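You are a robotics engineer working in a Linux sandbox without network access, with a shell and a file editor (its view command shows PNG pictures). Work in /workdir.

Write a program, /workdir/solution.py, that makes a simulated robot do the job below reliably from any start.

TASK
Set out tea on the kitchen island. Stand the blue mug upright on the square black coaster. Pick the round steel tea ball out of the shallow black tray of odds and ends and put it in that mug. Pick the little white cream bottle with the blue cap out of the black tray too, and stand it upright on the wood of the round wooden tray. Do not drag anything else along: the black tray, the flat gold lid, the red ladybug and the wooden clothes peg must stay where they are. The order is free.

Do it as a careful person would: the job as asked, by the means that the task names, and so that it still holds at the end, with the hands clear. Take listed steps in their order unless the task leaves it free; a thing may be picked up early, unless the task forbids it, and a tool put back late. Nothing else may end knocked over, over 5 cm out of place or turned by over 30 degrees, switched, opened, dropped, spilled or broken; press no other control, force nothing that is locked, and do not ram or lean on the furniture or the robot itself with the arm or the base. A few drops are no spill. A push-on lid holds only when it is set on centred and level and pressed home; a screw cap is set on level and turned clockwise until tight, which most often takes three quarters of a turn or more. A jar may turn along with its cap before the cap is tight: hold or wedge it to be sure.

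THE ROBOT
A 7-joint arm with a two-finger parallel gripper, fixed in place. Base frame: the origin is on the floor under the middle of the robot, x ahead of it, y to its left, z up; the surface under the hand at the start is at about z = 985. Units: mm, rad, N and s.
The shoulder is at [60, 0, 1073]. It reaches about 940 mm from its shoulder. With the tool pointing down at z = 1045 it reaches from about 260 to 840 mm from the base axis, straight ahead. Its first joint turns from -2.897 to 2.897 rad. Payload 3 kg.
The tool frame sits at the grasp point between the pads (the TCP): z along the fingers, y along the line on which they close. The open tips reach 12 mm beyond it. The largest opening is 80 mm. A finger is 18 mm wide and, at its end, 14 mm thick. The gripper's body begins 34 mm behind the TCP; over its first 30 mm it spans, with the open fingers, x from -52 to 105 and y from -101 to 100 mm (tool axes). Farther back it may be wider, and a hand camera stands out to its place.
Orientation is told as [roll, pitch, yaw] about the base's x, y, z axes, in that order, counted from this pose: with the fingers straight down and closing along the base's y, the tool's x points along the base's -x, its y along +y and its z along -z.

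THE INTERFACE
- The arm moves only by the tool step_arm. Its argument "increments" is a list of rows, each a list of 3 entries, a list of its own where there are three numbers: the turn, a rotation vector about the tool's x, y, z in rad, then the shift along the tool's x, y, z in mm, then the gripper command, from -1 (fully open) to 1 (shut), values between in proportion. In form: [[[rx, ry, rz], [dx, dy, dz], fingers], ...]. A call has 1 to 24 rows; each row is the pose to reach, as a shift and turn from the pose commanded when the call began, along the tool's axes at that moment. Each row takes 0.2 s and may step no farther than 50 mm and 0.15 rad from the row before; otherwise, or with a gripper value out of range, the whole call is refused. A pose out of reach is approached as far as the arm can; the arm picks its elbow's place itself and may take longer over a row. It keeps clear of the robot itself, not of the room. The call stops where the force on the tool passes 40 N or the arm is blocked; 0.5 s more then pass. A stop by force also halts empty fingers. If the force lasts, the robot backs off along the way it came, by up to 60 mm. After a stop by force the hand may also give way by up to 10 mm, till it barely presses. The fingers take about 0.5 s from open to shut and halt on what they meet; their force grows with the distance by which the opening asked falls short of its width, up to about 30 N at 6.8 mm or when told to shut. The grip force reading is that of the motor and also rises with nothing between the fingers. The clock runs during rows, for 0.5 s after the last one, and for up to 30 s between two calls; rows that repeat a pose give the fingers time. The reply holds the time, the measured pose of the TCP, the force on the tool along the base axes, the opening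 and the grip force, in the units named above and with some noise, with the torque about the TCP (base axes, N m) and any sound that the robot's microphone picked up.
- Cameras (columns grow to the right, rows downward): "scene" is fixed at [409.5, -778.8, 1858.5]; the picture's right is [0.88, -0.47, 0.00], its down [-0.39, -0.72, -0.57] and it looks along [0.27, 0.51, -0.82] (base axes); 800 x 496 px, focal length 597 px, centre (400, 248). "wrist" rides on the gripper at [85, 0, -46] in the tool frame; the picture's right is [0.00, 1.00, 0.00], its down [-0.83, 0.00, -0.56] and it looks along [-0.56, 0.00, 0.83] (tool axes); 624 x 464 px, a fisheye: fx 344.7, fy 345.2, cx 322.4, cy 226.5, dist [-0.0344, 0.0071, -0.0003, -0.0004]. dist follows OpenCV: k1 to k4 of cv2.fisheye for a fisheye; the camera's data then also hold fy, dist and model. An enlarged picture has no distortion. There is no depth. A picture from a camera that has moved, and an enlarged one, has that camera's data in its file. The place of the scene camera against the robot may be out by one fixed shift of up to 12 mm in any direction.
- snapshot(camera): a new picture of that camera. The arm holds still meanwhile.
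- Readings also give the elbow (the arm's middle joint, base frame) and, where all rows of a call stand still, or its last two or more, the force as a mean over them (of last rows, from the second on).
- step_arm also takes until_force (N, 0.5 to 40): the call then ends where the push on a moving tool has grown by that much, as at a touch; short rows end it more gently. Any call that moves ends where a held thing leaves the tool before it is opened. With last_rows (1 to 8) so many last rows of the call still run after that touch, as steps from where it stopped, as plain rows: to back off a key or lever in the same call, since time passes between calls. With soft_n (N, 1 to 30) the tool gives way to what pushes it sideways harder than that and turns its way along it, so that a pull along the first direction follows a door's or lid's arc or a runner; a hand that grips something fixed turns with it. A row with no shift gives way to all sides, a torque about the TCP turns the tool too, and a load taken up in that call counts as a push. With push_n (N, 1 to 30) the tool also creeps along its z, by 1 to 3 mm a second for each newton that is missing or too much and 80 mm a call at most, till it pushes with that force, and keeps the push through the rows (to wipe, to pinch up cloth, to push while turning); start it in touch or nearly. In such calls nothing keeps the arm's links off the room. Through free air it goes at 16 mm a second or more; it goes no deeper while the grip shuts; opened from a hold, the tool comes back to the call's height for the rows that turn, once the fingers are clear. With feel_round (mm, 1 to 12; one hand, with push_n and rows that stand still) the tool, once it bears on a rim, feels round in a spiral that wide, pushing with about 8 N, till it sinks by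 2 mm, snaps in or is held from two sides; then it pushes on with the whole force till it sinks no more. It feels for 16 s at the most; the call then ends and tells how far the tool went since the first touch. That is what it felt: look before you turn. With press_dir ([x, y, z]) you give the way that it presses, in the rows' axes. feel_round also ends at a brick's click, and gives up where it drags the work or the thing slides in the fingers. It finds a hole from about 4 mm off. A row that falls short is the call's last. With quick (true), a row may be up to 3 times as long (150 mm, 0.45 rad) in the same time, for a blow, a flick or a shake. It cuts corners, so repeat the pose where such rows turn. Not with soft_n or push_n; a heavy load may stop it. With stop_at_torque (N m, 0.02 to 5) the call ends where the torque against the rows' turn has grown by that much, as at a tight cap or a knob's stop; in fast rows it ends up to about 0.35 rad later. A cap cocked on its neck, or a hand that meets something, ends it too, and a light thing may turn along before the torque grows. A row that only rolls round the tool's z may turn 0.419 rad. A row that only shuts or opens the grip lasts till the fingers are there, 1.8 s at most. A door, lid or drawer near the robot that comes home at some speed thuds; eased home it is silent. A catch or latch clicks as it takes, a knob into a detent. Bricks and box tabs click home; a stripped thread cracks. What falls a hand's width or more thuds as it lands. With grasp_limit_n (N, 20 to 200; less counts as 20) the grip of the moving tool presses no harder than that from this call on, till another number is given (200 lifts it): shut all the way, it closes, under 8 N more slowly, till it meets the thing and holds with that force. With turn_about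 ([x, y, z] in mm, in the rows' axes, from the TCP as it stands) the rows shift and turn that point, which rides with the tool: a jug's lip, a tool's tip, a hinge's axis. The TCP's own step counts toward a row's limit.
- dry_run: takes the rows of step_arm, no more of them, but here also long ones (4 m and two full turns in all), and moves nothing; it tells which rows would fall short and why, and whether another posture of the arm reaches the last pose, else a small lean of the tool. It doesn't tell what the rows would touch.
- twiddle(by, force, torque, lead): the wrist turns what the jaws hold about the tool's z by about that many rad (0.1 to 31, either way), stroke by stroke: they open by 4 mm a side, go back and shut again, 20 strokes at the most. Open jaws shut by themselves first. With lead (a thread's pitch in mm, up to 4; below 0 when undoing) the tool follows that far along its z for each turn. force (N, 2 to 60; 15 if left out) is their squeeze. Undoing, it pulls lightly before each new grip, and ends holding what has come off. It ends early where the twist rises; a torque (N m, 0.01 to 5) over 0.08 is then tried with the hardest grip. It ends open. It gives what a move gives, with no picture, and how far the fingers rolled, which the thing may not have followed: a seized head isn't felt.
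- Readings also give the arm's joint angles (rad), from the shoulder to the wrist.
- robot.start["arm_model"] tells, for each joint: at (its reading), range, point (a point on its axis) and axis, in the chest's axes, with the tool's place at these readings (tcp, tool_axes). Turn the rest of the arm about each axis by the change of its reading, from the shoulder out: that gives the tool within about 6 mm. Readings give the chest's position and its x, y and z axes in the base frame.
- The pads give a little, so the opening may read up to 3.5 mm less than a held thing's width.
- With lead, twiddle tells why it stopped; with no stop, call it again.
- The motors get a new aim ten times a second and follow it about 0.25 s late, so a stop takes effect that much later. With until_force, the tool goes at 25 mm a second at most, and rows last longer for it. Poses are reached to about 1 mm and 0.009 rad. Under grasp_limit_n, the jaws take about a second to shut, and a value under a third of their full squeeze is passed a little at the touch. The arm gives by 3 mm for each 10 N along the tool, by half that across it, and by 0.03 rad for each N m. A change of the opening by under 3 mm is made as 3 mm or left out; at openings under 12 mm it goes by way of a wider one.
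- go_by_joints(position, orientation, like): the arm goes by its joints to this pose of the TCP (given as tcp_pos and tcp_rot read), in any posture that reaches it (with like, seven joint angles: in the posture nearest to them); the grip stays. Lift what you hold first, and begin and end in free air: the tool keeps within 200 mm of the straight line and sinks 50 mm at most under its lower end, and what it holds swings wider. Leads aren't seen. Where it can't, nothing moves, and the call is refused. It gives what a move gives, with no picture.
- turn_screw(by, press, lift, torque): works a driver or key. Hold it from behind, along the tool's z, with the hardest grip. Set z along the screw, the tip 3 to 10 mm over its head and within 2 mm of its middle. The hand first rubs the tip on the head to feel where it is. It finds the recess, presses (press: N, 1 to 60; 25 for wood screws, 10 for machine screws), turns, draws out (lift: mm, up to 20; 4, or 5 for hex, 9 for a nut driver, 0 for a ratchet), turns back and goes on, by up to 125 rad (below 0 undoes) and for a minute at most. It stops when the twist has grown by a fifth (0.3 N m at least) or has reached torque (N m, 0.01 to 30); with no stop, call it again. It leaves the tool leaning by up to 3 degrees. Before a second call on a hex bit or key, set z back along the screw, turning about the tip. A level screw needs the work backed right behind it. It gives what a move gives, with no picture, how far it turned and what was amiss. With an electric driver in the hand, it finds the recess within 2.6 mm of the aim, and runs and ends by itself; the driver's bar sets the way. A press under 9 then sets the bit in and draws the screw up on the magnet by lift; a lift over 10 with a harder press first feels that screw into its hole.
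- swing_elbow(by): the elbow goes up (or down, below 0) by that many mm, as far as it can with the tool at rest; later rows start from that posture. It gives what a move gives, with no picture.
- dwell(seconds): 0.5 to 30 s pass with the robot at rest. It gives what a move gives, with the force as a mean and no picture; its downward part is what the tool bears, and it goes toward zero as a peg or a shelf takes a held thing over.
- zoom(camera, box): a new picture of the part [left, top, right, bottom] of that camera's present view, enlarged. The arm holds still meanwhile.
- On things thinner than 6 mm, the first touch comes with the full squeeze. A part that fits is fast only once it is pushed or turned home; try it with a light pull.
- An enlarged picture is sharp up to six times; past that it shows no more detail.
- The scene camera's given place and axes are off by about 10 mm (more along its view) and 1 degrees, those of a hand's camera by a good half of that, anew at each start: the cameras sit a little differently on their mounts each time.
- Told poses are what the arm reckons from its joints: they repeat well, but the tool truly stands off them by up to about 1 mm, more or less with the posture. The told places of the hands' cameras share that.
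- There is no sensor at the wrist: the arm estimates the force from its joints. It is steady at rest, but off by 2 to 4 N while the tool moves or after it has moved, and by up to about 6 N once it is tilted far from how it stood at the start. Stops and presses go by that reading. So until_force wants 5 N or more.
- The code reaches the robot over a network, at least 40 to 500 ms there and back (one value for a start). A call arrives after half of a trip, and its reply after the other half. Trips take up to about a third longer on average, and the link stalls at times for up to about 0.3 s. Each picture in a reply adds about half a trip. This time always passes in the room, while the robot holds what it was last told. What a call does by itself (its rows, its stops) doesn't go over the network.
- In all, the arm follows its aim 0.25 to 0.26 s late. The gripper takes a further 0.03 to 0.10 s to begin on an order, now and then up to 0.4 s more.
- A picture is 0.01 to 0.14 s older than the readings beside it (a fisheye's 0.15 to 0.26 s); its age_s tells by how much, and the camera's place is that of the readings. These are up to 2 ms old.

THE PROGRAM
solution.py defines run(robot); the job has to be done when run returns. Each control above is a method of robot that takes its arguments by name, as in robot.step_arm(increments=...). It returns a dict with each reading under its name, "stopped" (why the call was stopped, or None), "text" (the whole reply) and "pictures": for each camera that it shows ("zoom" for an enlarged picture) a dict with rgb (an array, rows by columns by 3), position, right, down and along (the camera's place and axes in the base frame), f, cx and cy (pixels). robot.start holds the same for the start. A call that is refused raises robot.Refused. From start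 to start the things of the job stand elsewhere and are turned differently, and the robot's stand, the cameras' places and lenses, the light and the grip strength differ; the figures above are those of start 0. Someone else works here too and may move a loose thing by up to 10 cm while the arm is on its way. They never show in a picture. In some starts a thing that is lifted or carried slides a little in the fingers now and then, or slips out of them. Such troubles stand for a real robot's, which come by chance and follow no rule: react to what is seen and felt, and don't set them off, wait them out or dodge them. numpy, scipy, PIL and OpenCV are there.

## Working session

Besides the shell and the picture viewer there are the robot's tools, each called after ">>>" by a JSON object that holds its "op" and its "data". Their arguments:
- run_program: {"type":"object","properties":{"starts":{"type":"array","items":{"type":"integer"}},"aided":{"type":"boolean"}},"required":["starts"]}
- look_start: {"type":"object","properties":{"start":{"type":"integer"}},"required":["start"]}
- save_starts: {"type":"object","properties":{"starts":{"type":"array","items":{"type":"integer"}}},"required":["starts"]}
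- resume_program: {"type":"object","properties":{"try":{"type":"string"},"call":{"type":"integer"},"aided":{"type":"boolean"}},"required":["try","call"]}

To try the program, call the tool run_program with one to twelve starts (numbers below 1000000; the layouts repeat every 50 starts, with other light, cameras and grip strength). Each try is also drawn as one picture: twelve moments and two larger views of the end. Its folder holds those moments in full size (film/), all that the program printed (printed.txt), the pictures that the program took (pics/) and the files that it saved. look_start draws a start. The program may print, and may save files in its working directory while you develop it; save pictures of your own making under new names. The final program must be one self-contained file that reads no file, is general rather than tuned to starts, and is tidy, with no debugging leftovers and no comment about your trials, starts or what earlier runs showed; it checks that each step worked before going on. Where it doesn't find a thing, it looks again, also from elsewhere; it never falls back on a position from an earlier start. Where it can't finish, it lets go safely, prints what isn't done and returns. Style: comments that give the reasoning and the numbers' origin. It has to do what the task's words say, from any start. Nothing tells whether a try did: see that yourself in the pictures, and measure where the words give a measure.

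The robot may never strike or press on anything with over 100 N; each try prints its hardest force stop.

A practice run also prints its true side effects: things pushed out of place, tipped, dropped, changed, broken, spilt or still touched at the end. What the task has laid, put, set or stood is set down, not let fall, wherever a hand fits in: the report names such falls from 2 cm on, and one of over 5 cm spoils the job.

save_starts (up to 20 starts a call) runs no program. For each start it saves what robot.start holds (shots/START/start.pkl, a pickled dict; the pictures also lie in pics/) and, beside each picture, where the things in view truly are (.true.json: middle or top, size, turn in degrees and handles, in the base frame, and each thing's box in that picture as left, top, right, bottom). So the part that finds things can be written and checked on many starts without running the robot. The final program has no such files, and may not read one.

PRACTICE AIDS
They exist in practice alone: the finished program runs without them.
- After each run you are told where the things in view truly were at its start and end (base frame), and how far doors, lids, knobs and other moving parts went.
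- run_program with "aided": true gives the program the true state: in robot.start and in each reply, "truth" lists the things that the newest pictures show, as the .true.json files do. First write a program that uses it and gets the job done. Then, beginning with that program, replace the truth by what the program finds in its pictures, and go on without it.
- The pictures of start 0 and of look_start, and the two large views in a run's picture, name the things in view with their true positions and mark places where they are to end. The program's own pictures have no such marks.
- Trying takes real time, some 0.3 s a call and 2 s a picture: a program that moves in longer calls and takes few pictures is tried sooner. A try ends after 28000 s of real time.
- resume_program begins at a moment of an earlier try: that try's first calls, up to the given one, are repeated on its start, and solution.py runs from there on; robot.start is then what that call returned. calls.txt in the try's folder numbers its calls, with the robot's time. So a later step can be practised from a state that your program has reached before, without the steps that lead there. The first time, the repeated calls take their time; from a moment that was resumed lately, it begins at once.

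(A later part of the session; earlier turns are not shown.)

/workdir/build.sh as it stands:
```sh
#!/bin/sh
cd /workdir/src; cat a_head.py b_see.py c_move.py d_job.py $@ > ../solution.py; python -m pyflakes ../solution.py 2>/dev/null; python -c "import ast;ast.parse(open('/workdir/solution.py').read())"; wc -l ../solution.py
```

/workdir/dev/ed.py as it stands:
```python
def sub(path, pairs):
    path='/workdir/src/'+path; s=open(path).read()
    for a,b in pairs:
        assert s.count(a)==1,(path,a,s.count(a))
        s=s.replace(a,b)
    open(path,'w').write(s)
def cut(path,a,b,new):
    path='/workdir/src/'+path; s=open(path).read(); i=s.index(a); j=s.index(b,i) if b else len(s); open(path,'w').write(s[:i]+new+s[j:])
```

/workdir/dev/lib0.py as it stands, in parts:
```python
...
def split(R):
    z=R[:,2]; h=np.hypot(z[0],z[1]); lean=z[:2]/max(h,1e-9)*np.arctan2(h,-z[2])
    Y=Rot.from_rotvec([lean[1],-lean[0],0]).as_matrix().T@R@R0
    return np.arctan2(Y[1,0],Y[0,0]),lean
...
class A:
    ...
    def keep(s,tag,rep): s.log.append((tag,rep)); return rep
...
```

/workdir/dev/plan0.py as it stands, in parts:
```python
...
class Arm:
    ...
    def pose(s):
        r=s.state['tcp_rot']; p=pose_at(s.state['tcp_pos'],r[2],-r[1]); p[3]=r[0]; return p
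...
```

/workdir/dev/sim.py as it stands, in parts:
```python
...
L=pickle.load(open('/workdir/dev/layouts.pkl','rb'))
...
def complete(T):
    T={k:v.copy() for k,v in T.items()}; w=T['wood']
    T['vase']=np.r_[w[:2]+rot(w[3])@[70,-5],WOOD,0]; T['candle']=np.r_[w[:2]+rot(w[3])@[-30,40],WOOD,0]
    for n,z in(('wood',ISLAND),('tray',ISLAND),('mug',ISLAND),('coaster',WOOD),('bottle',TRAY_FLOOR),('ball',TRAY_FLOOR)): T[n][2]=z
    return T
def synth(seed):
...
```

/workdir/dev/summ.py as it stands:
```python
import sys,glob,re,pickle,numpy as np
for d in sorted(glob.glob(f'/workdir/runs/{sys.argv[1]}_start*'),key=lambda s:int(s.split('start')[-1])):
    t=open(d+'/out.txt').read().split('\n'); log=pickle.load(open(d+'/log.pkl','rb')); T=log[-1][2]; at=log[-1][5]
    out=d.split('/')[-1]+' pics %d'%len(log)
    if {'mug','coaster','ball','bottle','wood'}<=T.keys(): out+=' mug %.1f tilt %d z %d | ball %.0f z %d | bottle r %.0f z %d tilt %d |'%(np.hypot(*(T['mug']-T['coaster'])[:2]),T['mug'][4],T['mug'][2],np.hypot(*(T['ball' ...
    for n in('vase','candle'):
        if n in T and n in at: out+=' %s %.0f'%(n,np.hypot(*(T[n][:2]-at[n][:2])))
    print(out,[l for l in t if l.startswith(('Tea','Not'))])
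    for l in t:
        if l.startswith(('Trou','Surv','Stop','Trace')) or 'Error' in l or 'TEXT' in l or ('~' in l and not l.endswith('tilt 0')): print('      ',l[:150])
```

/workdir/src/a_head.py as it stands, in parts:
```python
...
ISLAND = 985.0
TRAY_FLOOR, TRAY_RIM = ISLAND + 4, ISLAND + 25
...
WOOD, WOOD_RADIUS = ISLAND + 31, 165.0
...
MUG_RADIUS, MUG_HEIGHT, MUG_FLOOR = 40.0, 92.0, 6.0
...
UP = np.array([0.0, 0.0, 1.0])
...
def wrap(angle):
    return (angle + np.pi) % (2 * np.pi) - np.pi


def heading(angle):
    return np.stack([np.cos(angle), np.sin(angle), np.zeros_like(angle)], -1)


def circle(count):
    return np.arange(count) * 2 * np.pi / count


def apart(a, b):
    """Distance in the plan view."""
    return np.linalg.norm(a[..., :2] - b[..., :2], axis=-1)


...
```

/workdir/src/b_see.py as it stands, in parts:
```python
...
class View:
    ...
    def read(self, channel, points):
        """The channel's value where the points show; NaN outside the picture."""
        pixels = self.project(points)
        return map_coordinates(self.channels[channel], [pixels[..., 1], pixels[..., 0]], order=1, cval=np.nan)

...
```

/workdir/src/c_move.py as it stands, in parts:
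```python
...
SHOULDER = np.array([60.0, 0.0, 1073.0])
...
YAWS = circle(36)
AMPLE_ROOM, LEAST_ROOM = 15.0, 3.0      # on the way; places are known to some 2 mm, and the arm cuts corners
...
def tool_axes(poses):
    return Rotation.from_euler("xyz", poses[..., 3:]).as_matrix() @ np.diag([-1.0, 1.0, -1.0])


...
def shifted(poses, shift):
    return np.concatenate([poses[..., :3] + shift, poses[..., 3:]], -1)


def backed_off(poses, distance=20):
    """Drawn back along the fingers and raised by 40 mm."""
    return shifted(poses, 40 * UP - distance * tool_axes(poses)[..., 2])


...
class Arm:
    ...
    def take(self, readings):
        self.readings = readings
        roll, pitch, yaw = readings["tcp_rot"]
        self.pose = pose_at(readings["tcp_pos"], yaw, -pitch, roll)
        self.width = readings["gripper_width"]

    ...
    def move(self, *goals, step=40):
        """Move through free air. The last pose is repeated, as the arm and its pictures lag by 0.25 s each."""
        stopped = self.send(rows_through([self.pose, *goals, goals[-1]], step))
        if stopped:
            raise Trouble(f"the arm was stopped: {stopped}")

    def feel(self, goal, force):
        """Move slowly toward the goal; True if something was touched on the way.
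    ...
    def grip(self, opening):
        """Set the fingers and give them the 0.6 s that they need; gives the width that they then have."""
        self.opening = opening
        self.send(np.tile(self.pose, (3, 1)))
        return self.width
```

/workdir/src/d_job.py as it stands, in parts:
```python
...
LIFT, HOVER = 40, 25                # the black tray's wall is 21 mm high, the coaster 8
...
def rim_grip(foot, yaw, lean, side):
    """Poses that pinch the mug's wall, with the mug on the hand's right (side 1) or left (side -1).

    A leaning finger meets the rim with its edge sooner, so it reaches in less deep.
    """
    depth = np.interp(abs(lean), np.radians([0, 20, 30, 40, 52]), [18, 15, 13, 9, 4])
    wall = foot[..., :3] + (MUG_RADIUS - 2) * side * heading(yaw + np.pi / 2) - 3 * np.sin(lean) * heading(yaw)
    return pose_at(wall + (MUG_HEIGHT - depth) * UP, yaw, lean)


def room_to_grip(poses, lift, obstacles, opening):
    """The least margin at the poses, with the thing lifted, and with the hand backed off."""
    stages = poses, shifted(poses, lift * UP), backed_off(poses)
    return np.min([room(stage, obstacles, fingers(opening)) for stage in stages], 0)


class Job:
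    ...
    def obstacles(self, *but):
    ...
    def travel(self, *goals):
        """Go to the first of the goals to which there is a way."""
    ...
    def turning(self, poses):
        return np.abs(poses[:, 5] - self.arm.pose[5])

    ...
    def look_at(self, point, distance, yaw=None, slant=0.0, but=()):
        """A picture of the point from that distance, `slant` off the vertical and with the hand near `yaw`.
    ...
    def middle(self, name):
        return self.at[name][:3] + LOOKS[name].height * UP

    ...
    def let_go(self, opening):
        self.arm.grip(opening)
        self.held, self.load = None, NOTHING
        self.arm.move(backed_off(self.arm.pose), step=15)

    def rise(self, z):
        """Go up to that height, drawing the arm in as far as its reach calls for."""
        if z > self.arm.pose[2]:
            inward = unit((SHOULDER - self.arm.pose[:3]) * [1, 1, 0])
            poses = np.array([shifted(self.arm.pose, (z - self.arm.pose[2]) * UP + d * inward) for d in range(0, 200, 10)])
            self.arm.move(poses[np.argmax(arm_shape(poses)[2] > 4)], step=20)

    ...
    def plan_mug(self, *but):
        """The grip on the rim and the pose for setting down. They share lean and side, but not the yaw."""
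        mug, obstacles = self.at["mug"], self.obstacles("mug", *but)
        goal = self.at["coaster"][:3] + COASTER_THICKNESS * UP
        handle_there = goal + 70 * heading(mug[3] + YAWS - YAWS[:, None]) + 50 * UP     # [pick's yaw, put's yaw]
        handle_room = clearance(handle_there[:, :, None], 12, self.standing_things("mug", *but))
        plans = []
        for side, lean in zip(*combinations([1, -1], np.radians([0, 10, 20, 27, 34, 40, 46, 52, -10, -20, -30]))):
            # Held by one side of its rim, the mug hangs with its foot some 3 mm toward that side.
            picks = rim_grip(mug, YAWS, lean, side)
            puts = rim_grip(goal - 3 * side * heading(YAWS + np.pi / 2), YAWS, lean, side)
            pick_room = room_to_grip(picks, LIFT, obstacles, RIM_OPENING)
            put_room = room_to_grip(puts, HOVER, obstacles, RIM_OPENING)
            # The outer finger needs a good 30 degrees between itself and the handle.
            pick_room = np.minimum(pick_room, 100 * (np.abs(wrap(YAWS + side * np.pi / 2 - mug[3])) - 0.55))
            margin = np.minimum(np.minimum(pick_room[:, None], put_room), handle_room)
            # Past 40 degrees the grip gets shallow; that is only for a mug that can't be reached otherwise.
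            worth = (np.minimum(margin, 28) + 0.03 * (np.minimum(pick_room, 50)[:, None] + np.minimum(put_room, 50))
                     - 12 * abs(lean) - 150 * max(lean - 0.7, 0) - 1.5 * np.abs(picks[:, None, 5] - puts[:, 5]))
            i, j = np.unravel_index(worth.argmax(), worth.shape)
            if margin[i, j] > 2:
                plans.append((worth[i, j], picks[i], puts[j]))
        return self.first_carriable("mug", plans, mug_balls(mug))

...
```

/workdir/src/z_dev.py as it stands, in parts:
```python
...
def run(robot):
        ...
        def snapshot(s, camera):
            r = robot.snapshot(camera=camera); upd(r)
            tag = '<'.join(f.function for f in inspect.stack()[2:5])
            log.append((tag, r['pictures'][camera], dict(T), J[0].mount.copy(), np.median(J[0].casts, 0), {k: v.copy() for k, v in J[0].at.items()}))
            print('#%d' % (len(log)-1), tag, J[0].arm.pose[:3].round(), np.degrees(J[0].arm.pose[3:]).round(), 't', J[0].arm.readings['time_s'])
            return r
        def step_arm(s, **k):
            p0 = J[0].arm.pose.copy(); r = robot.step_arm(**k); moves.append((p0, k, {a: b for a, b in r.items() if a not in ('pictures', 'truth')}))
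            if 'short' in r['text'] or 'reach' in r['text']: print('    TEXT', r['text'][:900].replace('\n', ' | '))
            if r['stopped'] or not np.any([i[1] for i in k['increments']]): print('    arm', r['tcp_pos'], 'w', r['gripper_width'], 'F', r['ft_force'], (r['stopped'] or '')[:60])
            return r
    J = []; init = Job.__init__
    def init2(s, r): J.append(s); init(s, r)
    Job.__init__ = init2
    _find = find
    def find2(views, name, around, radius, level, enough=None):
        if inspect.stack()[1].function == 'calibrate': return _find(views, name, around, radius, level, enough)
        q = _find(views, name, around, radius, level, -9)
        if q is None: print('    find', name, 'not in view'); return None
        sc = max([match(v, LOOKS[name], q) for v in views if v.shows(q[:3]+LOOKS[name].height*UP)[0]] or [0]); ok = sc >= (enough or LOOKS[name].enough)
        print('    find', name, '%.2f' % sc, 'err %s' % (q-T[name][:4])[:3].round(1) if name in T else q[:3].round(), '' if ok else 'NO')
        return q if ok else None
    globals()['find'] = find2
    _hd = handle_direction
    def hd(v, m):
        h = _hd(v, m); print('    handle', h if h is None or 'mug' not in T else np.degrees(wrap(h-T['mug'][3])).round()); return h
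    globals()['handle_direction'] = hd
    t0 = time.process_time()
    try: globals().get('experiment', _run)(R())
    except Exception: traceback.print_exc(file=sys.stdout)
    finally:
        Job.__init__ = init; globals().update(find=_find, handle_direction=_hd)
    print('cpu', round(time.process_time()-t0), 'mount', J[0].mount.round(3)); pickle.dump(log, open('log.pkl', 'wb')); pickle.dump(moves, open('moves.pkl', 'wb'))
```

View /workdir/start0/pics/000_scene.png

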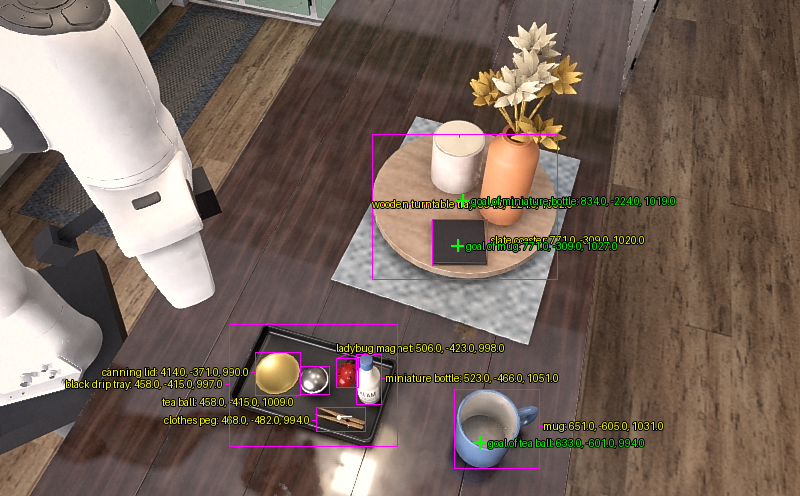

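```bash
cd /workdir/dev; cat > t_lean.py <<'E'
import sys; sys.argv=['x']
exec(open('sim.py').read().split("class FakeArm")[0])
def row(s):
    T=complete(L[s]) if s<20 else synth(s)
    j=Job.__new__(Job); j.at={k:v.copy() for k,v in T.items() if k not in('tcp','peg','bottle')}; j.vase_doubt=0
    mug=j.at['mug']; ob=j.obstacles('mug'); goal=j.at['coaster'][:3]+8*UP; out=[]
    Y=circle(72)
    for lean in np.radians([0,10,15,20,27,34,40]):
        best=-99;bp=-99
        for side in(1,-1):
            picks=rim_grip(mug,Y,lean,side); puts=rim_grip(goal,Y,lean,side)
            pr=np.minimum(room_to_grip(picks,LIFT,ob,26),100*(np.abs(wrap(Y+side*np.pi/2-mug[3]))-.55)).max(); qr=room_to_grip(puts,HOVER,ob,26).max()
            if min(pr,qr)>min(best,bp): best,bp=qr,pr
        out.append('%4.0f/%3.0f'%(best,min(bp,99)))
    return '%2d d %3.0f %3.0f cv %3.0f '%(s,apart(T['coaster'],SHOULDER),apart(mug,SHOULDER),apart(T['coaster'],T['vase']))+' '.join(out)
from multiprocessing import Pool
with Pool() as p: print('\n'.join(p.map(row,range(20))))
E
OMP_NUM_THREADS=1 python t_lean.py; cat ../runs/015_start15/out.txt | tail -40
```

```text
 0 d 775 830 cv 109  -38/-68  -23/-28    9/  6   17/ 41   26/ 50   33/ 48   35/ 46
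 1 d 719 853 cv 110  -99/-99    4/-72   10/-38   18/ -3   26/ 40   27/ 56   35/ 39
 2 d 604 613 cv 110  -10/ 62    5/ 63   10/ 63   18/ 63   26/ 64   26/ 56   36/ 46
 3 d 722 774 cv 110  -10/ 15    5/ 63   10/ 63   18/ 63   26/ 64   26/ 56   36/ 46
 4 d 629 771 cv 110  -10/ 40    4/ 63   10/ 63   18/ 63   26/ 64   26/ 56   35/ 46
 5 d 725 756 cv 109  -11/ 62    4/ 63    9/ 63   17/ 63   25/ 64   26/ 56   35/ 46
 6 d 610 606 cv 109  -11/ 62    4/ 63    9/ 63   17/ 63   25/ 50   26/ 56   35/ 46
 7 d 577 585 cv 110  -10/ 62    4/ 63   10/ 63   18/ 63   26/ 64   27/ 56   35/ 46
 8 d 648 639 cv 137   14/ 62   29/ 63   33/ 63   37/ 63   35/ 64   36/ 56   45/ 46
 9 d 582 882 cv 160  -99/-99  -99/-99   54/-94   42/-60   44/-17   54/ 23   44/ 44
10 d 845 888 cv 109  -99/-99  -99/-99  -99/-99  -12/-70   20/-27   26/ 12   35/ 29
11 d 708 699 cv 110  -10/ 62    4/ 63   10/ 63   18/ 63   26/ 57   26/ 56   35/ 46
12 d 553 818 cv 110  -10/-47    4/ -7   10/ 27   18/ 63   26/ 64   29/ 56   35/ 46
13 d 674 749 cv 109  -11/ 53    4/ 54    9/ 51   17/ 50   25/ 50   31/ 56   35/ 46
14 d 697 468 cv 110  -10/ 62    5/ 63   10/ 63   18/ 63   26/ 64   34/ 56   33/ 46
15 d 721 684 cv 109  -11/ 62    4/ 63    9/ 63   17/ 63   25/ 64   26/ 56   35/ 40
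16 d 592 341 cv 110  -14/ 62   -8/ 63   -5/ 58   -2/ 55    7/ 64   18/ 56   24/ 46
17 d 554 799 cv 110  -10/-17    4/ 29   10/ 60   18/ 63   26/ 61   29/ 56   35/ 46
18 d 683 898 cv 110  -99/-99  -99/-99  -99/-99   18/-90   26/-46   26/ -7   29/ 22
19 d 587 894 cv 110  -99/-99  -99/-99  -99/-99   18/-82   26/-39   26/  0   35/ 30
    find mug 0.19 err [-220.3  168.5   70. ] NO
#34 look_at<locate<mug_is_set [  92.  660. 1308.] [ -1.  30. 200.] t 318.3
    find mug 0.22 err [-78.9 -52.9  39. ] NO
#35 look_at<locate<mug_is_set [ 159.  582. 1357.] [  0.  30. 250.] t 322.9
    find mug 0.23 err [ -57.3 -150.2   43. ] NO
#36 look_at<locate<mug_is_set [  75.  593. 1377.] [  0. -10.  40.] t 335.1
    find mug 0.24 err [37.1 23.9 39. ] NO
#37 look_at<locate<mug_is_set [ 364.  508. 1394.] [  0. -30. 130.] t 341.8
    find mug 0.36 err [-233.6 -207.2   39. ] NO
Trouble: the mug is not to be seen
#38 look_at<locate<bottle_is_set [  16.  655. 1259.] [ -0.  30. 190.] t 349.4
    find bottle 1.00 err [ 0.  -1.7  0. ] 
#39 look_at<locate<locate_mug [ 142.  628. 1200.] [  0.  30. 230.] t 353.1
    find mug 0.14 err [-51.7  92.8  39. ] NO
#40 look_at<locate<locate_mug [ 294.  647. 1259.] [  0.  30. -30.] t 365.7
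    find mug 0.26 err [-74.8 -18.6  39. ] NO
#41 look_at<locate<locate_mug [ 193.  642. 1329.] [  0. -10.  80.] t 374.5
    find mug 0.21 err [-48.7  73.   39. ] NO
#42 look_at<locate<locate_mug [  92.  637. 1356.] [ -0.  30. 210.] t 384.0
    find mug 0.31 err [ -62.6 -145.5   39. ] NO
#43 look_at<locate<locate_mug [ 155.  570. 1405.] [  0.  30. 250.] t 388.5
    find mug 0.30 err [ -55.2 -156.6   43. ] NO
#44 look_at<locate<locate_mug [  53.  577. 1433.] [ -0. -20.  40.] t 400.9
    find mug 0.24 err [45.8  8.4 39. ] NO
Trouble: the mug is not to be seen
#45 look_at<locate<mug_is_set [ 290.  670. 1200.] [  0.  30. -20.] t 408.5
    find mug 0.18 err [-38.9  96.1  39. ] NO
#46 look_at<locate<mug_is_set [ 201.  630. 1276.] [ -0. -20.  90.] t 417.4
    find mug 0.22 err [-221.1  170.    70. ] NO
#47 look_at<locate<mug_is_set [  93.  661. 1308.] [  0.  30. 200.] t 426.3
    find mug 0.19 err [-78.3 -53.9  39. ] NO
#48 look_at<locate<mug_is_set [ 158.  580. 1356.] [  0.  30. 250.] t 430.9
    find mug 0.26 err [ -57.3 -149.4   43. ] NO
#49 look_at<locate<mug_is_set [  73.  593. 1378.] [  0. -10.  40.] t 443.2
    find mug 0.26 err [37.2 25.3 39. ] NO
#50 look_at<locate<mug_is_set [ 365.  507. 1395.] [  0. -30. 130.] t 450.4
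    find mug 0.35 err [-232.5 -207.    39. ] NO
Trouble: the mug is not to be seen
Not done: the tea ball in the mug; the mug on the coaster.
cpu 60 mount [-6.860e-01 -4.577e+00 -2.495e+00  1.400e-02 -4.000e-03 -1.000e-02]
```

```bash
cd /workdir/src; cp x1.py ../dev/x1_old.py; cat > x1.py <<'E'


def experiment(robot):
    job = Job(robot); job.vase_doubt = 0
    S = {}
    def truth():
        r = robot.snapshot(camera="wrist")
        for o in r["truth"]:
            S[o["name"]] = o
        o = S["mug"]; y = np.radians(o["yaw"])
        return np.r_[np.array(o["centre"][:2]) - 19.5 * heading(y)[:2], o["centre"][2] - 46, y], o["tilt"]
    for o in robot.start["truth"]: S[o["name"]] = o
    o = S["mug"]; y = np.radians(o["yaw"]); home = np.r_[np.array(o["centre"][:2]) - 19.5 * heading(y)[:2], ISLAND, y]
    w = S["wooden turntable tray"]; a = np.radians(w["yaw"])
    job.at = dict(mug=home.copy(), wood=np.r_[w["centre"][:2], ISLAND, 0], vase=np.r_[np.array(w["centre"][:2]) + 70 * heading(a)[:2], WOOD, 0],
                  bottle=np.r_[S["miniature bottle"]["centre"][:2], TRAY_FLOOR, 0])
    job.arm.take(robot.swing_elbow(by=200))
    for lean in np.radians([0, 10, 20, 27, 34, 40, 46, -10, -20, -30]):
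        mug = job.at["mug"]
        best = None
        for side in (1, -1):
            picks = rim_grip(mug, YAWS, lean, side)
            m = np.minimum(np.minimum(room_to_grip(picks, 60, job.obstacles("mug"), 26), 30), 100 * (np.abs(wrap(YAWS + side * np.pi / 2 - mug[3])) - 1.2)) - job.turning(picks)
            if best is None or m.max() > best[0]: best = m.max(), picks[m.argmax()]
        pick = best[1]; job.arm.opening = 26
        try:
            job.travel(backed_off(pick))
            job.arm.move(pick, step=10)
            t = job.arm.feel(shifted(pick, -28 * UP), 7)
            print("PROBE lean %.0f touch %s depth %.1f" % (np.degrees(lean), t, ISLAND + MUG_HEIGHT - job.arm.pose[2]), job.arm.readings["ft_force"], job.arm.readings["wrist_torque"])
            truth()
            job.arm.move(shifted(job.arm.pose, 4 * UP))
            print("PROBE    width", job.arm.grip(0), job.arm.readings["ft_force"])
            job.let_go(26)
        except Trouble as t:
            print("PROBE trouble", t); job.rise(1150)
        job.look_at(job.middle("mug"), 250, but=["mug"]); q, tilt = truth(); print("PROBE    moved", (q - mug).round(2)); job.at["mug"] = np.r_[q[:2], ISLAND, q[3]]
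E
cd ..; ./build.sh z_dev.py x1.py
```

```text
1262 ../solution.py
```

>>> {"op": "run_program", "data": {"starts": [15], "aided": true}}

```text
start 15: the program ran to its end; ended at 250 s after 130 calls; force stops 0; side effects: none; picture: runs/017_start15/film.png
truly, at the start (base frame, mm): mug middle [416.0, 563.0, 1031.0], turned -147.0 degrees; slate coaster middle [209.0, 705.0, 1020.0], turned 61.0 degrees; tea ball middle [315.0, 392.0, 1009.0], turned 45.0 degrees; miniature bottle middle [367.0, 457.0, 1051.0], turned 45.0 degrees; wooden turntable tray middle [125.0, 768.0, 1002.0], turned 41.0 degrees; canning lid middle [272.0, 348.0, 990.0], turned 45.0 degrees; ladybug magnet middle [324.0, 440.0, 998.0], turned 45.0 degrees; clothes peg middle [383.0, 402.0, 994.0], turned 45.0 degrees; black drip tray middle [315.0, 392.0, 997.0], turned 45.0 degrees; dried flower bunch middle [181.0, 810.0, 1182.0], turned 41.0 degrees
truly, at the end (base frame, mm): mug middle [488.0, 571.0, 1031.0], turned -157.0 degrees; slate coaster middle [209.0, 705.0, 1020.0], turned 61.0 degrees; tea ball middle [315.0, 392.0, 1009.0], turned 45.0 degrees; miniature bottle middle [367.0, 457.0, 1051.0], turned 45.0 degrees; wooden turntable tray middle [125.0, 768.0, 1002.0], turned 41.0 degrees; canning lid middle [272.0, 348.0, 990.0], turned 45.0 degrees; ladybug magnet middle [324.0, 440.0, 998.0], turned 45.0 degrees; clothes peg middle [383.0, 402.0, 994.0], turned 45.0 degrees; black drip tray middle [315.0, 392.0, 997.0], turned 45.0 degrees; dried flower bunch middle [181.0, 810.0, 1182.0], turned 41.0 degrees; orange vase middle [181.0, 810.0, 1107.0], turned 41.0 degrees; woven place mat middle [146.0, 759.0, 986.0], turned 41.0 degrees
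```

```bash
cd /workdir; grep -E "PROBE|~|Trace|Error" runs/017_start15/out.txt
```

```text
PROBE lean 0 touch False depth 45.0 [0.6, 1.3, 1.3] [-0.11, -0.08, 0.03]
   ~ mug [ 66. -12.   0.] z 985.0 tilt 0
PROBE    width 0.0 [0.3, -1.1, 0.9]
PROBE    moved [ 66.32 -12.38   0.    -0.14]
PROBE lean 10 touch True depth 31.2 [0.8, -0.5, 1.9] [0.08, 0.07, -0.05]
PROBE    width 5.6 [0.8, -0.4, 2.1]
PROBE    moved [-0.15  1.31  0.    0.02]
PROBE lean 20 touch True depth 27.3 [2.0, 0.3, 2.7] [-0.04, 0.27, 0.05]
PROBE    width 6.0 [1.0, 1.0, 0.4]
PROBE    moved [ 0.29  1.38  0.   -0.03]
PROBE lean 27 touch True depth 23.8 [0.0, -0.5, 1.9] [0.08, 0.0, -0.02]
PROBE    width 5.8 [0.0, 0.1, 3.1]
PROBE    moved [ 1.14  1.69  0.   -0.02]
PROBE lean 34 touch True depth 20.3 [0.9, 1.4, 1.7] [-0.11, -0.02, 0.06]
PROBE    width 6.0 [-0.6, 1.3, 1.9]
PROBE    moved [ 0.13  2.69  0.   -0.02]
PROBE lean 40 touch True depth 16.4 [-0.2, -0.1, 1.4] [0.01, -0.21, 0.07]
PROBE    width 6.2 [-0.3, 0.6, 3.1]
PROBE    moved [ 0.24  2.36  0.   -0.03]
PROBE lean 46 touch True depth 12.9 [1.6, -1.6, 2.1] [0.1, -0.1, 0.02]
PROBE    width 6.3 [1.4, -0.1, 2.5]
PROBE    moved [ 1.32  2.03  0.   -0.05]
PROBE lean -10 touch True depth 31.0 [1.0, -0.5, 0.9] [-0.05, 0.1, 0.02]
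PROBE    width 5.1 [-0.4, -0.5, 3.3]
PROBE    moved [0.68 2.97 0.   0.05]
PROBE lean -20 touch True depth 27.3 [0.4, -0.7, 1.1] [-0.05, 0.08, 0.0]
PROBE    width 5.6 [0.9, -0.9, 2.5]
PROBE    moved [1.88 1.32 0.   0.02]
PROBE lean -30 touch True depth 22.8 [2.1, -1.2, 2.1] [-0.08, 0.33, -0.09]
PROBE    width 6.0 [0.2, -2.6, 1.2]
PROBE    moved [1.75 1.63 0.   0.03]
```

```bash
cd /workdir/dev; cat > e1.py <<'E'
from ed import *
sub('d_job.py',[
('''    A leaning finger meets the rim with its edge sooner, so it reaches in less deep.
    """
    depth = np.interp(abs(lean), np.radians([0, 20, 30, 40, 52]), [18, 15, 13, 9, 4])
''','''    The mug's weight levers against the pinch, so the fingers reach in as deep as they can: to 4 mm short of
    where the gripper's body meets the rim, which a leaning hand does sooner.
    """
    depth = np.interp(abs(lean), np.radians([0, 20, 34, 52]), [28, 23, 16, 5])
'''),
('''            # Past 40 degrees the grip gets shallow; that is only for a mug that can't be reached otherwise.
            worth = (np.minimum(margin, 28) + 0.03 * (np.minimum(pick_room, 50)[:, None] + np.minimum(put_room, 50))
                     - 12 * abs(lean) - 150 * max(lean - 0.7, 0) - 1.5 * np.abs(picks[:, None, 5] - puts[:, 5]))
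''','''            # Once there is ample room, the least lean is best, as it gives the deepest grip.
            spare = np.minimum(pick_room, 50)[:, None] + np.minimum(put_room, 50)
            worth = (np.minimum(margin, AMPLE_ROOM) + 0.03 * spare - 35 * lean ** 2
                     - 1.5 * np.abs(picks[:, None, 5] - puts[:, 5]))
'''),
])
sub('z_dev.py',[("    _find = find\n","""    keep = {k: getattr(Job, k) for k in ('pick_up', 'set_down', 'check_hold')}; G = {}
    def rel(s, tag):
        if not robot.start.get('truth'): return
        r = robot.snapshot(camera='wrist'); n = s.held
        o = [o for o in r['truth'] if N.get(o['name']) == n]
        log.append((tag, r['pictures']['wrist'], dict(T), s.mount.copy(), np.median(s.casts, 0), {k: v.copy() for k, v in s.at.items()}))
        if not o: print('REL #%d' % (len(log)-1), n, tag, 'unseen', s.arm.width); return
        d = (np.array(o[0]['centre']) - s.arm.pose[:3]) @ tool_axes(s.arm.pose)
        print('REL #%d' % (len(log)-1), n, tag, 'lean %.0f w %.1f' % (-np.degrees(s.arm.pose[4]), s.arm.width), (d - G['d']).round(), 'tilt', o[0]['tilt'])
    def pu(s, name, grip, *a):
        if name in T:
            c = T[name][:3] + {'mug': 46, 'bottle': 62.5, 'ball': 20}[name] * UP + (name == 'mug') * 19.5 * heading(T[name][3]); G['d'] = (c - grip[:3]) @ tool_axes(grip)
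        keep['pick_up'](s, name, grip, *a); rel(s, 'lifted')
    def sd(s, *a): rel(s, 'hover'); keep['set_down'](s, *a)
    Job.pick_up, Job.set_down = pu, sd
    _find = find
"""),("Job.__init__ = init; globals()","Job.__init__ = init; [setattr(Job, k, v) for k, v in keep.items()]; globals()")])
E
python e1.py; sed -i "s/if l.startswith(('Trou'/if l.startswith(('REL','Trou'/" summ.py; OMP_NUM_THREADS=1 python sim.py 0 20 | cut -c1-130; cd ..; ./build.sh z_dev.py
```

```text
0 ok yaw -49 d co 775 mug 830 vz 1396 bl 0 r 117 broom 35 ol 25 ml 20 mroom 32 path 8240 cpu 7.2
1 ok yaw -4 d co 719 mug 853 vz 1380 bl 0 r 108 broom 29 ol 30 ml 27 mroom 35 path 10183 cpu 7.6
2 ok yaw 41 d co 604 mug 613 vz 1396 bl 0 r 112 broom 31 ol 0 ml 20 mroom 33 path 8007 cpu 7.1
3 ok yaw 41 d co 722 mug 774 vz 1396 bl 0 r 108 broom 29 ol 10 ml 20 mroom 33 path 8518 cpu 7.3
4 ok yaw -4 d co 629 mug 771 vz 1380 bl 0 r 108 broom 29 ol 10 ml 20 mroom 32 path 8983 cpu 6.9
5 ok yaw 41 d co 725 mug 756 vz 1396 bl 0 r 108 broom 29 ol 5 ml 20 mroom 32 path 9361 cpu 6.8
6 ok yaw 41 d co 610 mug 606 vz 1396 bl 0 r 108 broom 29 ol 0 ml 20 mroom 32 path 9020 cpu 6.6
7 ok yaw -4 d co 577 mug 585 vz 1380 bl 0 r 108 broom 29 ol 0 ml 20 mroom 32 path 7989 cpu 7.1
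8 ok yaw 41 d co 648 mug 639 vz 1396 bl 0 r 122 broom 32 ol 0 ml 10 mroom 26 path 8181 cpu 6.7
9 ok yaw 41 d co 582 mug 882 vz 1396 bl 0 r 126 broom 30 ol 40 ml 34 mroom 37 path 11118 cpu 7.9
10 ok yaw 41 d co 845 mug 888 vz 1337 bl 24 r 106 broom 30 ol 40 ml 34 mroom 29 path 8326 cpu 7.4
11 ok yaw -4 d co 708 mug 699 vz 1396 bl 0 r 108 broom 29 ol 0 ml 20 mroom 32 path 9030 cpu 7.4
12 ok yaw -4 d co 553 mug 818 vz 1380 bl 0 r 108 broom 29 ol 20 ml 20 mroom 32 path 9837 cpu 6.6
13 ok yaw 41 d co 674 mug 749 vz 1380 bl 0 r 108 broom 29 ol 5 ml 20 mroom 32 path 8674 cpu 7.0
14 ok yaw -49 d co 697 mug 468 vz 1380 bl 35 r 98 broom 32 ol 0 ml 20 mroom 33 path 9087 cpu 7.0
15 ok yaw 41 d co 721 mug 684 vz 1380 bl 0 r 112 broom 31 ol 0 ml 20 mroom 32 path 7246 cpu 6.5
16 ok yaw -139 d co 592 mug 341 vz 1380 bl 24 r 117 broom 21 ol 0 ml 34 mroom 15 path 10280 cpu 6.9
17 ok yaw -4 d co 554 mug 799 vz 1380 bl 0 r 108 broom 29 ol 15 ml 20 mroom 32 path 9078 cpu 5.9
18 ok yaw -4 d co 683 mug 898 vz 1380 bl 0 r 120 broom 30 ol 45 ml 40 mroom 29 path 9692 cpu 5.7
19 ok yaw -4 d co 587 mug 894 vz 1380 bl 0 r 124 broom 29 ol 40 ml 40 mroom 28 path 10287 cpu 5.9
20 of 20
1242 ../solution.py
```

>>> {"op": "run_program", "data": {"starts": [15,16,66,59,18,3], "aided": true}}

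```text
start 15: the program ran to its end; ended at 222 s after 90 calls; force stops 0; side effects: none; picture: runs/018_start15/film.png
truly, at the start (base frame, mm): mug middle [416.0, 563.0, 1031.0], turned -147.0 degrees; slate coaster middle [209.0, 705.0, 1020.0], turned 61.0 degrees; tea ball middle [315.0, 392.0, 1009.0], turned 45.0 degrees; miniature bottle middle [367.0, 457.0, 1051.0], turned 45.0 degrees; wooden turntable tray middle [125.0, 768.0, 1002.0], turned 41.0 degrees; canning lid middle [272.0, 348.0, 990.0], turned 45.0 degrees; ladybug magnet middle [324.0, 440.0, 998.0], turned 45.0 degrees; clothes peg middle [383.0, 402.0, 994.0], turned 45.0 degrees; black drip tray middle [315.0, 392.0, 997.0], turned 45.0 degrees; dried flower bunch middle [181.0, 810.0, 1182.0], turned 41.0 degrees
truly, at the end (base frame, mm): mug middle [194.0, 699.0, 1070.0], turned -151.0 degrees; slate coaster middle [206.0, 707.0, 1020.0], turned 61.0 degrees; miniature bottle middle [74.0, 665.0, 1078.0], turned -135.0 degrees; wooden turntable tray middle [125.0, 768.0, 1002.0], turned 41.0 degrees; canning lid middle [272.0, 348.0, 990.0], turned 45.0 degrees; ladybug magnet middle [324.0, 440.0, 998.0], turned 45.0 degrees; clothes peg middle [383.0, 402.0, 994.0], turned 45.0 degrees; black drip tray middle [315.0, 392.0, 997.0], turned 45.0 degrees; dried flower bunch middle [181.0, 810.0, 1182.0], turned 41.0 degrees

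start 16: the program ran to its end; ended at 260 s after 112 calls; force stops 0; side effects: none; picture: runs/018_start16/film.png
truly, at the start (base frame, mm): mug middle [144.0, 347.0, 1031.0], turned 108.0 degrees; slate coaster middle [610.0, 220.0, 1020.0], turned -119.0 degrees; tea ball middle [504.0, 532.0, 1009.0], turned -135.0 degrees; miniature bottle middle [453.0, 467.0, 1051.0], turned -135.0 degrees; wooden turntable tray middle [695.0, 156.0, 1002.0], turned -139.0 degrees; canning lid middle [548.0, 576.0, 990.0], turned -135.0 degrees; ladybug magnet middle [496.0, 484.0, 998.0], turned -135.0 degrees; clothes peg middle [437.0, 522.0, 994.0], turned -135.0 degrees; black drip tray middle [504.0, 532.0, 997.0], turned -135.0 degrees
truly, at the end (base frame, mm): mug middle [604.0, 202.0, 1070.0], turned -112.0 degrees; slate coaster middle [610.0, 219.0, 1020.0], turned -119.0 degrees; miniature bottle middle [746.0, 257.0, 1078.0], turned -176.0 degrees; wooden turntable tray middle [694.0, 156.0, 1002.0], turned -139.0 degrees; canning lid middle [548.0, 576.0, 990.0], turned -135.0 degrees; ladybug magnet middle [496.0, 484.0, 998.0], turned -135.0 degrees; clothes peg middle [437.0, 522.0, 994.0], turned -135.0 degrees; black drip tray middle [504.0, 532.0, 997.0], turned -135.0 degrees; dried flower bunch middle [638.0, 114.0, 1182.0], turned -139.0 degrees; orange vase middle [638.0, 114.0, 1107.0], turned -139.0 degrees; woven place mat middle [674.0, 165.0, 986.0], turned -139.0 degrees; jar candle middle [743.0, 146.0, 1063.0], turned -139.0 degrees
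truly, parts that move: right island drawer slides from 0 (shut) to 360 (open) mm: 0 at the start, 0 to 0 on the way, 0 at the end; left island drawer slides from 0 (shut) to 360 (open) mm: 0 at the start, 0 to 0 on the way, 0 at the end

start 66: the program ran to its end; ended at 249 s after 98 calls; force stops 0; side effects: none; picture: runs/018_start66/film.png
truly, at the start (base frame, mm): mug middle [144.0, 347.0, 1031.0], turned 108.0 degrees; slate coaster middle [610.0, 220.0, 1020.0], turned -119.0 degrees; tea ball middle [504.0, 533.0, 1009.0], turned -135.0 degrees; miniature bottle middle [452.0, 467.0, 1051.0], turned -135.0 degrees; wooden turntable tray middle [695.0, 156.0, 1002.0], turned -139.0 degrees; canning lid middle [548.0, 576.0, 990.0], turned -135.0 degrees; ladybug magnet middle [496.0, 484.0, 998.0], turned -135.0 degrees; clothes peg middle [437.0, 522.0, 994.0], turned -135.0 degrees; black drip tray middle [504.0, 533.0, 997.0], turned -135.0 degrees; dried flower bunch middle [638.0, 114.0, 1182.0], turned -139.0 degrees; orange vase middle [638.0, 114.0, 1107.0], turned -139.0 degrees; jar candle middle [743.0, 146.0, 1063.0], turned -139.0 degrees; woven place mat middle [674.0, 165.0, 986.0], turned -139.0 degrees
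truly, at the end (base frame, mm): mug middle [614.0, 236.0, 1070.0], turned 77.0 degrees; slate coaster middle [611.0, 220.0, 1020.0], turned -119.0 degrees; tea ball middle [610.0, 218.0, 1050.0], turned -164.0 degrees; miniature bottle middle [735.0, 267.0, 1078.0], turned -175.0 degrees; wooden turntable tray middle [695.0, 156.0, 1002.0], turned -139.0 degrees; canning lid middle [548.0, 576.0, 990.0], turned -135.0 degrees; ladybug magnet middle [496.0, 484.0, 998.0], turned -135.0 degrees; clothes peg middle [437.0, 522.0, 994.0], turned -135.0 degrees; black drip tray middle [504.0, 533.0, 997.0], turned -135.0 degrees; dried flower bunch middle [638.0, 114.0, 1182.0], turned -139.0 degrees; orange vase middle [638.0, 114.0, 1107.0], turned -139.0 degrees; woven place mat middle [674.0, 165.0, 986.0], turned -139.0 degrees; jar candle middle [743.0, 146.0, 1063.0], turned -139.0 degrees

start 59: the program ran to its end; ended at 233 s after 92 calls; force stops 0; side effects: none; picture: runs/018_start59/film.png
truly, at the start (base frame, mm): mug middle [741.0, 580.0, 1031.0], turned -11.0 degrees; slate coaster middle [237.0, 554.0, 1020.0], turned -48.0 degrees; tea ball middle [419.0, 288.0, 1009.0], turned 45.0 degrees; miniature bottle middle [471.0, 354.0, 1051.0], turned 45.0 degrees; wooden turntable tray middle [229.0, 664.0, 1002.0], turned 41.0 degrees; canning lid middle [375.0, 244.0, 990.0], turned 45.0 degrees; ladybug magnet middle [428.0, 336.0, 998.0], turned 45.0 degrees; clothes peg middle [486.0, 298.0, 994.0], turned 45.0 degrees; black drip tray middle [419.0, 288.0, 997.0], turned 45.0 degrees; dried flower bunch middle [285.0, 706.0, 1182.0], turned 41.0 degrees; orange vase middle [285.0, 706.0, 1107.0], turned 41.0 degrees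; jar candle middle [180.0, 675.0, 1063.0], turned 41.0 degrees
truly, at the end (base frame, mm): mug middle [254.0, 551.0, 1070.0], turned -9.0 degrees; slate coaster middle [237.0, 554.0, 1020.0], turned -48.0 degrees; tea ball middle [232.0, 547.0, 1048.0], turned -84.0 degrees; miniature bottle middle [107.0, 624.0, 1078.0], turned -146.0 degrees; wooden turntable tray middle [229.0, 664.0, 1002.0], turned 41.0 degrees; canning lid middle [375.0, 244.0, 990.0], turned 45.0 degrees; ladybug magnet middle [428.0, 336.0, 998.0], turned 45.0 degrees; clothes peg middle [486.0, 298.0, 994.0], turned 45.0 degrees; black drip tray middle [419.0, 288.0, 997.0], turned 45.0 degrees; dried flower bunch middle [285.0, 706.0, 1182.0], turned 41.0 degrees; jar candle middle [180.0, 675.0, 1063.0], turned 41.0 degrees; orange vase middle [285.0, 706.0, 1107.0], turned 41.0 degrees; woven place mat middle [250.0, 655.0, 986.0], turned 41.0 degrees
truly, parts that move: right island drawer slides from 0 (shut) to 360 (open) mm: 0 at the start, 0 to 0 on the way, 0 at the end; left island drawer slides from 0 (shut) to 360 (open) mm: 0 at the start, 0 to 0 on the way, 0 at the end

start 18: the program ran to its end; ended at 211 s after 94 calls; force stops 0; side effects: none; picture: runs/018_start18/film.png
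truly, at the start (base frame, mm): mug middle [938.0, -35.0, 1031.0], turned -172.0 degrees; slate coaster middle [685.0, 276.0, 1020.0], turned 16.0 degrees; tea ball middle [539.0, -20.0, 1009.0], turned 0.0 degrees; miniature bottle middle [622.0, -10.0, 1051.0], turned 0.0 degrees; wooden turntable tray middle [670.0, 381.0, 1002.0], turned -4.0 degrees; canning lid middle [477.0, -20.0, 990.0], turned 0.0 degrees; ladybug magnet middle [579.0, 8.0, 998.0], turned 0.0 degrees; clothes peg middle [594.0, -60.0, 994.0], turned 0.0 degrees; black drip tray middle [539.0, -20.0, 997.0], turned 0.0 degrees
truly, at the end (base frame, mm): mug middle [670.0, 266.0, 1070.0], turned -146.0 degrees; slate coaster middle [685.0, 276.0, 1020.0], turned 16.0 degrees; tea ball middle [683.0, 266.0, 1048.0], turned -113.0 degrees; miniature bottle middle [550.0, 381.0, 1078.0], turned -170.0 degrees; wooden turntable tray middle [670.0, 381.0, 1002.0], turned -4.0 degrees; canning lid middle [477.0, -20.0, 990.0], turned 0.0 degrees; ladybug magnet middle [579.0, 8.0, 998.0], turned 0.0 degrees; clothes peg middle [594.0, -60.0, 994.0], turned 0.0 degrees; black drip tray middle [539.0, -20.0, 997.0], turned 0.0 degrees; dried flower bunch middle [740.0, 371.0, 1182.0], turned -4.0 degrees; jar candle middle [643.0, 423.0, 1063.0], turned -4.0 degrees; orange vase middle [740.0, 371.0, 1107.0], turned -4.0 degrees; woven place mat middle [679.0, 360.0, 986.0], turned -4.0 degrees

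start 3: the program ran to its end; ended at 216 s after 100 calls; force stops 0; side effects: none; picture: runs/018_start3/film.png
truly, at the start (base frame, mm): mug middle [420.0, 663.0, 1031.0], turned -115.0 degrees; slate coaster middle [124.0, 719.0, 1020.0], turned 61.0 degrees; tea ball middle [230.0, 407.0, 1009.0], turned 45.0 degrees; miniature bottle middle [282.0, 472.0, 1051.0], turned 45.0 degrees; wooden turntable tray middle [40.0, 783.0, 1002.0], turned 41.0 degrees; canning lid middle [186.0, 363.0, 990.0], turned 45.0 degrees; ladybug magnet middle [238.0, 455.0, 998.0], turned 45.0 degrees; clothes peg middle [297.0, 417.0, 994.0], turned 45.0 degrees; black drip tray middle [230.0, 407.0, 997.0], turned 45.0 degrees
truly, at the end (base frame, mm): mug middle [115.0, 703.0, 1070.0], turned -115.0 degrees; slate coaster middle [124.0, 720.0, 1020.0], turned 61.0 degrees; miniature bottle middle [-1.0, 682.0, 1078.0], turned -133.0 degrees; wooden turntable tray middle [40.0, 783.0, 1002.0], turned 41.0 degrees; canning lid middle [186.0, 363.0, 990.0], turned 45.0 degrees; ladybug magnet middle [238.0, 455.0, 998.0], turned 45.0 degrees; clothes peg middle [297.0, 417.0, 994.0], turned 45.0 degrees; black drip tray middle [230.0, 407.0, 997.0], turned 45.0 degrees
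```

```bash
cd /workdir; python dev/summ.py 018
```

```text
018_start3 pics 32 mug 1.0 tilt 0 z 1024 | ball 4 z 6 | bottle r 109 z 1016 tilt 0 | vase 1 candle 2 ['Tea is set out.']
       Trouble: the arm was stopped: stopped in row 5: the held thing left the tool; the commanded pose is now the measured one
       REL #12 bottle lifted lean 0 w 17.4 [-1. -1. -0.] tilt 0
       REL #13 bottle hover lean -0 w 17.4 [ 1. -1. -0.] tilt 1
       REL #18 ball lifted lean 0 w 40.6 [-1. -1.  0.] tilt 0
          ~ ball [198. 273. 108.] z 1097.0 tilt 10
       REL #24 mug lifted lean 20 w 6.2 [ 1. -2.  2.] tilt 2
       REL #25 mug hover lean 20 w 6.2 [ 1. -2.  2.] tilt 2
018_start15 pics 30 mug 5.3 tilt 0 z 1024 | ball 11 z 6 | bottle r 115 z 1016 tilt 0 | vase 1 candle 2 ['Tea is set out.']
       REL #10 bottle lifted lean 0 w 17.5 [1. 0. 0.] tilt 0
       REL #11 bottle hover lean -0 w 17.5 [1. 1. 0.] tilt 0
       REL #16 ball lifted lean 0 w 40.3 [-0.  1.  1.] tilt 0
       REL #22 mug lifted lean 20 w 5.0 [ 5. -1. 19.] tilt 4
       REL #23 mug hover lean 20 w 5.0 [ 6. -1. 20.] tilt 3
018_start16 pics 37 mug 1.7 tilt 0 z 1024 | ball 6 z 6 | bottle r 114 z 1016 tilt 0 | vase 1 ['Tea is set out.']
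       REL #14 bottle lifted lean 24 w 17.4 [0. 0. 1.] tilt 0
       REL #15 bottle hover lean 24 w 17.4 [-0.  0. -0.] tilt 0
       REL #20 ball lifted lean -0 w 40.4 [ 1. -1. -0.] tilt 1
          ~ ball [-354. -202.  109.] z 1098.0 tilt 1
       Trouble: the arm was stopped: stopped in row 5: the held thing left the tool; the commanded pose is now the measured one
       REL #29 mug lifted lean 34 w 6.0 [0. 0. 2.] tilt 2
       REL #30 mug hover lean 35 w 6.0 [1. 1. 2.] tilt 2
018_start18 pics 30 mug 1.5 tilt 0 z 1024 | ball 11 z 4 | bottle r 120 z 1016 tilt 0 | vase 2 candle 2 ['Tea is set out.']
       REL #10 bottle lifted lean 0 w 17.5 [-1.  1. -0.] tilt 0
       REL #11 bottle hover lean -0 w 17.5 [-1.  1.  0.] tilt 0
       REL #16 ball lifted lean 0 w 39.9 [ 1.  1. -0.] tilt 0
          ~ ball [415. -13. 107.] z 1096.0 tilt 45
          ~ ball [  -4.   -7. -107.] z 989.0 tilt 63
       REL #22 mug lifted lean 40 w 5.7 [1. 1. 0.] tilt 2
       REL #23 mug hover lean 40 w 5.7 [1. 1. 1.] tilt 2
          ~ ball [-267.  306.   39.] z 1028.0 tilt 63
018_start59 pics 30 mug 2.3 tilt 0 z 1024 | ball 8 z 4 | bottle r 128 z 1016 tilt 0 | vase 1 candle 2 ['Tea is set out.']
       REL #10 bottle lifted lean 0 w 17.6 [-1.  0. -0.] tilt 0
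       REL #11 bottle hover lean 0 w 17.6 [-1. -1. -1.] tilt 0
       REL #16 ball lifted lean -0 w 40.6 [-0. -1. -0.] tilt 0
          ~ ball [302. 294. 107.] z 1096.0 tilt 40
          ~ ball [  -3.   -6. -107.] z 989.0 tilt 63
       REL #22 mug lifted lean 34 w 6.4 [ 1. -1.  1.] tilt 2
       REL #23 mug hover lean 34 w 6.4 [ 1. -1.  1.] tilt 2
          ~ ball [-486.  -29.   39.] z 1028.0 tilt 63
018_start66 pics 34 mug 3.3 tilt 0 z 1024 | ball 1 z 6 | bottle r 118 z 1016 tilt 0 | vase 1 ['Tea is set out.']
       REL #14 bottle lifted lean 24 w 17.4 [0. 0. 1.] tilt 1
       REL #15 bottle hover lean 24 w 17.4 [ 0. -0.  1.] tilt 0
       REL #20 ball lifted lean 0 w 40.4 [ 1. -0.  0.] tilt 0
       REL #26 mug lifted lean -30 w 5.8 [-1.  2.  1.] tilt 2
       REL #27 mug hover lean -30 w 5.8 [-0.  2.  1.] tilt 2
```

```bash
cd /workdir; grep -n -B12 -A16 "^Trouble" runs/018_start16/out.txt | cut -c1-170; echo ======; grep -n -B4 -A8 "^Trouble" runs/018_start3/out.txt | cut -c1-170; cat runs/018_start16/printed.txt | head
```

```text
88-    find mug 1.00 err [-0.1  2.2  0. ] 
89-    handle 0.0
90-    find ball 0.65 err [1.9 0.1 0. ] 
91-#23 look_at<locate<set_mug [ 564.  301. 1148.] [  0.  30. 120.] t 175.8
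92-    find coaster 1.00 err [0.6 0.1 0. ] 
93-#24 look_at<locate<locate_mug [ 122.  382. 1204.] [  0.  30. 120.] t 180.2
94-    find mug 1.00 err [-0.   2.3  0. ] 
95-    handle 0.0
96-#25 confirm<set_mug<achieve [ 164.  293. 1118.] [ -0. -34. 180.] t 186.2
97-    find mug 1.00 err [-1.2  3.1  0. ] 
98-    arm [152.5, 292.8, 1061.1] w 6.2 F [1.1, 0.4, 0.2] 
99-    arm [153.1, 293.3, 1100.9] w 0.0 F [2.2, -1.3, -1.1] stopped in row 5: the held thing left the tool; the commande
100:Trouble: the arm was stopped: stopped in row 5: the held thing left the tool; the commanded pose is now the measured one
101-    arm [153.0, 293.3, 1100.8] w 0.0 F [2.2, -1.3, -1.3] 
102-   ~ mug [ -1. -17.   0.] z 985.0 tilt 0
103-   ~ ball [ -2. -11.   0.] z 991.0 tilt 0
104-#26 look_at<locate<set_mug [ 529.  267. 1146.] [ -0.  30. 150.] t 201.3
105-    find coaster 1.00 err [0.7 0.3 0. ] 
106-#27 look_at<locate<locate_mug [  92.  346. 1206.] [  0.  30. 170.] t 205.3
107-    find mug 1.00 err [-0.3  1.9  0. ] 
108-    handle 1.0
109-#28 confirm<set_mug<achieve [ 163.  275. 1118.] [  0. -34. 180.] t 209.9
110-    find mug 1.00 err [-1.6  3.5  0. ] 
111-    arm [151.5, 275.7, 1061.5] w 6.2 F [0.4, -0.9, -0.8] 
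112-REL #29 mug lifted lean 34 w 6.0 [0. 0. 2.] tilt 2
113-REL #30 mug hover lean 35 w 6.0 [1. 1. 2.] tilt 2
114-    arm [632.3, 248.1, 1102.1] w 6.0 F [0.8, -1.7, -4.3] stopped in row 11: the force on the tool changed by as much 
115-    arm [632.0, 248.2, 1101.7] w 6.0 F [1.5, -2.0, -3.7] stopped in row 3: the force on the tool changed by as much a
116-    arm [632.0, 248.2, 1101.7] w 26.0 F [1.6, -2.1, -1.5] 
======
38-#9 confirm<set_bottle<achieve [ 281.  474. 1153.] [ -0.   0. 220.] t 63.0
39-    find bottle 1.00 err [-0.3  0.7  0. ] 
40-    arm [281.4, 472.9, 1102.8] w 17.4 F [0.2, -1.6, 0.1] 
41-    arm [281.4, 472.7, 1143.8] w 0.0 F [-0.8, -2.0, -2.1] stopped in row 5: the held thing left the tool; the commande
42:Trouble: the arm was stopped: stopped in row 5: the held thing left the tool; the commanded pose is now the measured one
43-    arm [281.5, 472.7, 1143.7] w 0.0 F [-0.5, -2.2, -2.1] 
44-#10 look_at<locate<bottle_is_set [ 237.  435. 1231.] [  0.  30. 220.] t 75.4
45-    find bottle 1.00 err [-0.2  0.4  0. ] 
46-#11 confirm<set_bottle<achieve [ 283.  472. 1153.] [ -0.   0. 220.] t 80.3
47-    find bottle 1.00 err [-0.3  0.4  0. ] 
48-    arm [283.3, 472.2, 1102.6] w 17.4 F [-2.1, 0.3, 0.1] 
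49-REL #12 bottle lifted lean 0 w 17.4 [-1. -1. -0.] tilt 0
50-REL #13 bottle hover lean -0 w 17.4 [ 1. -1. -0.] tilt 1
```

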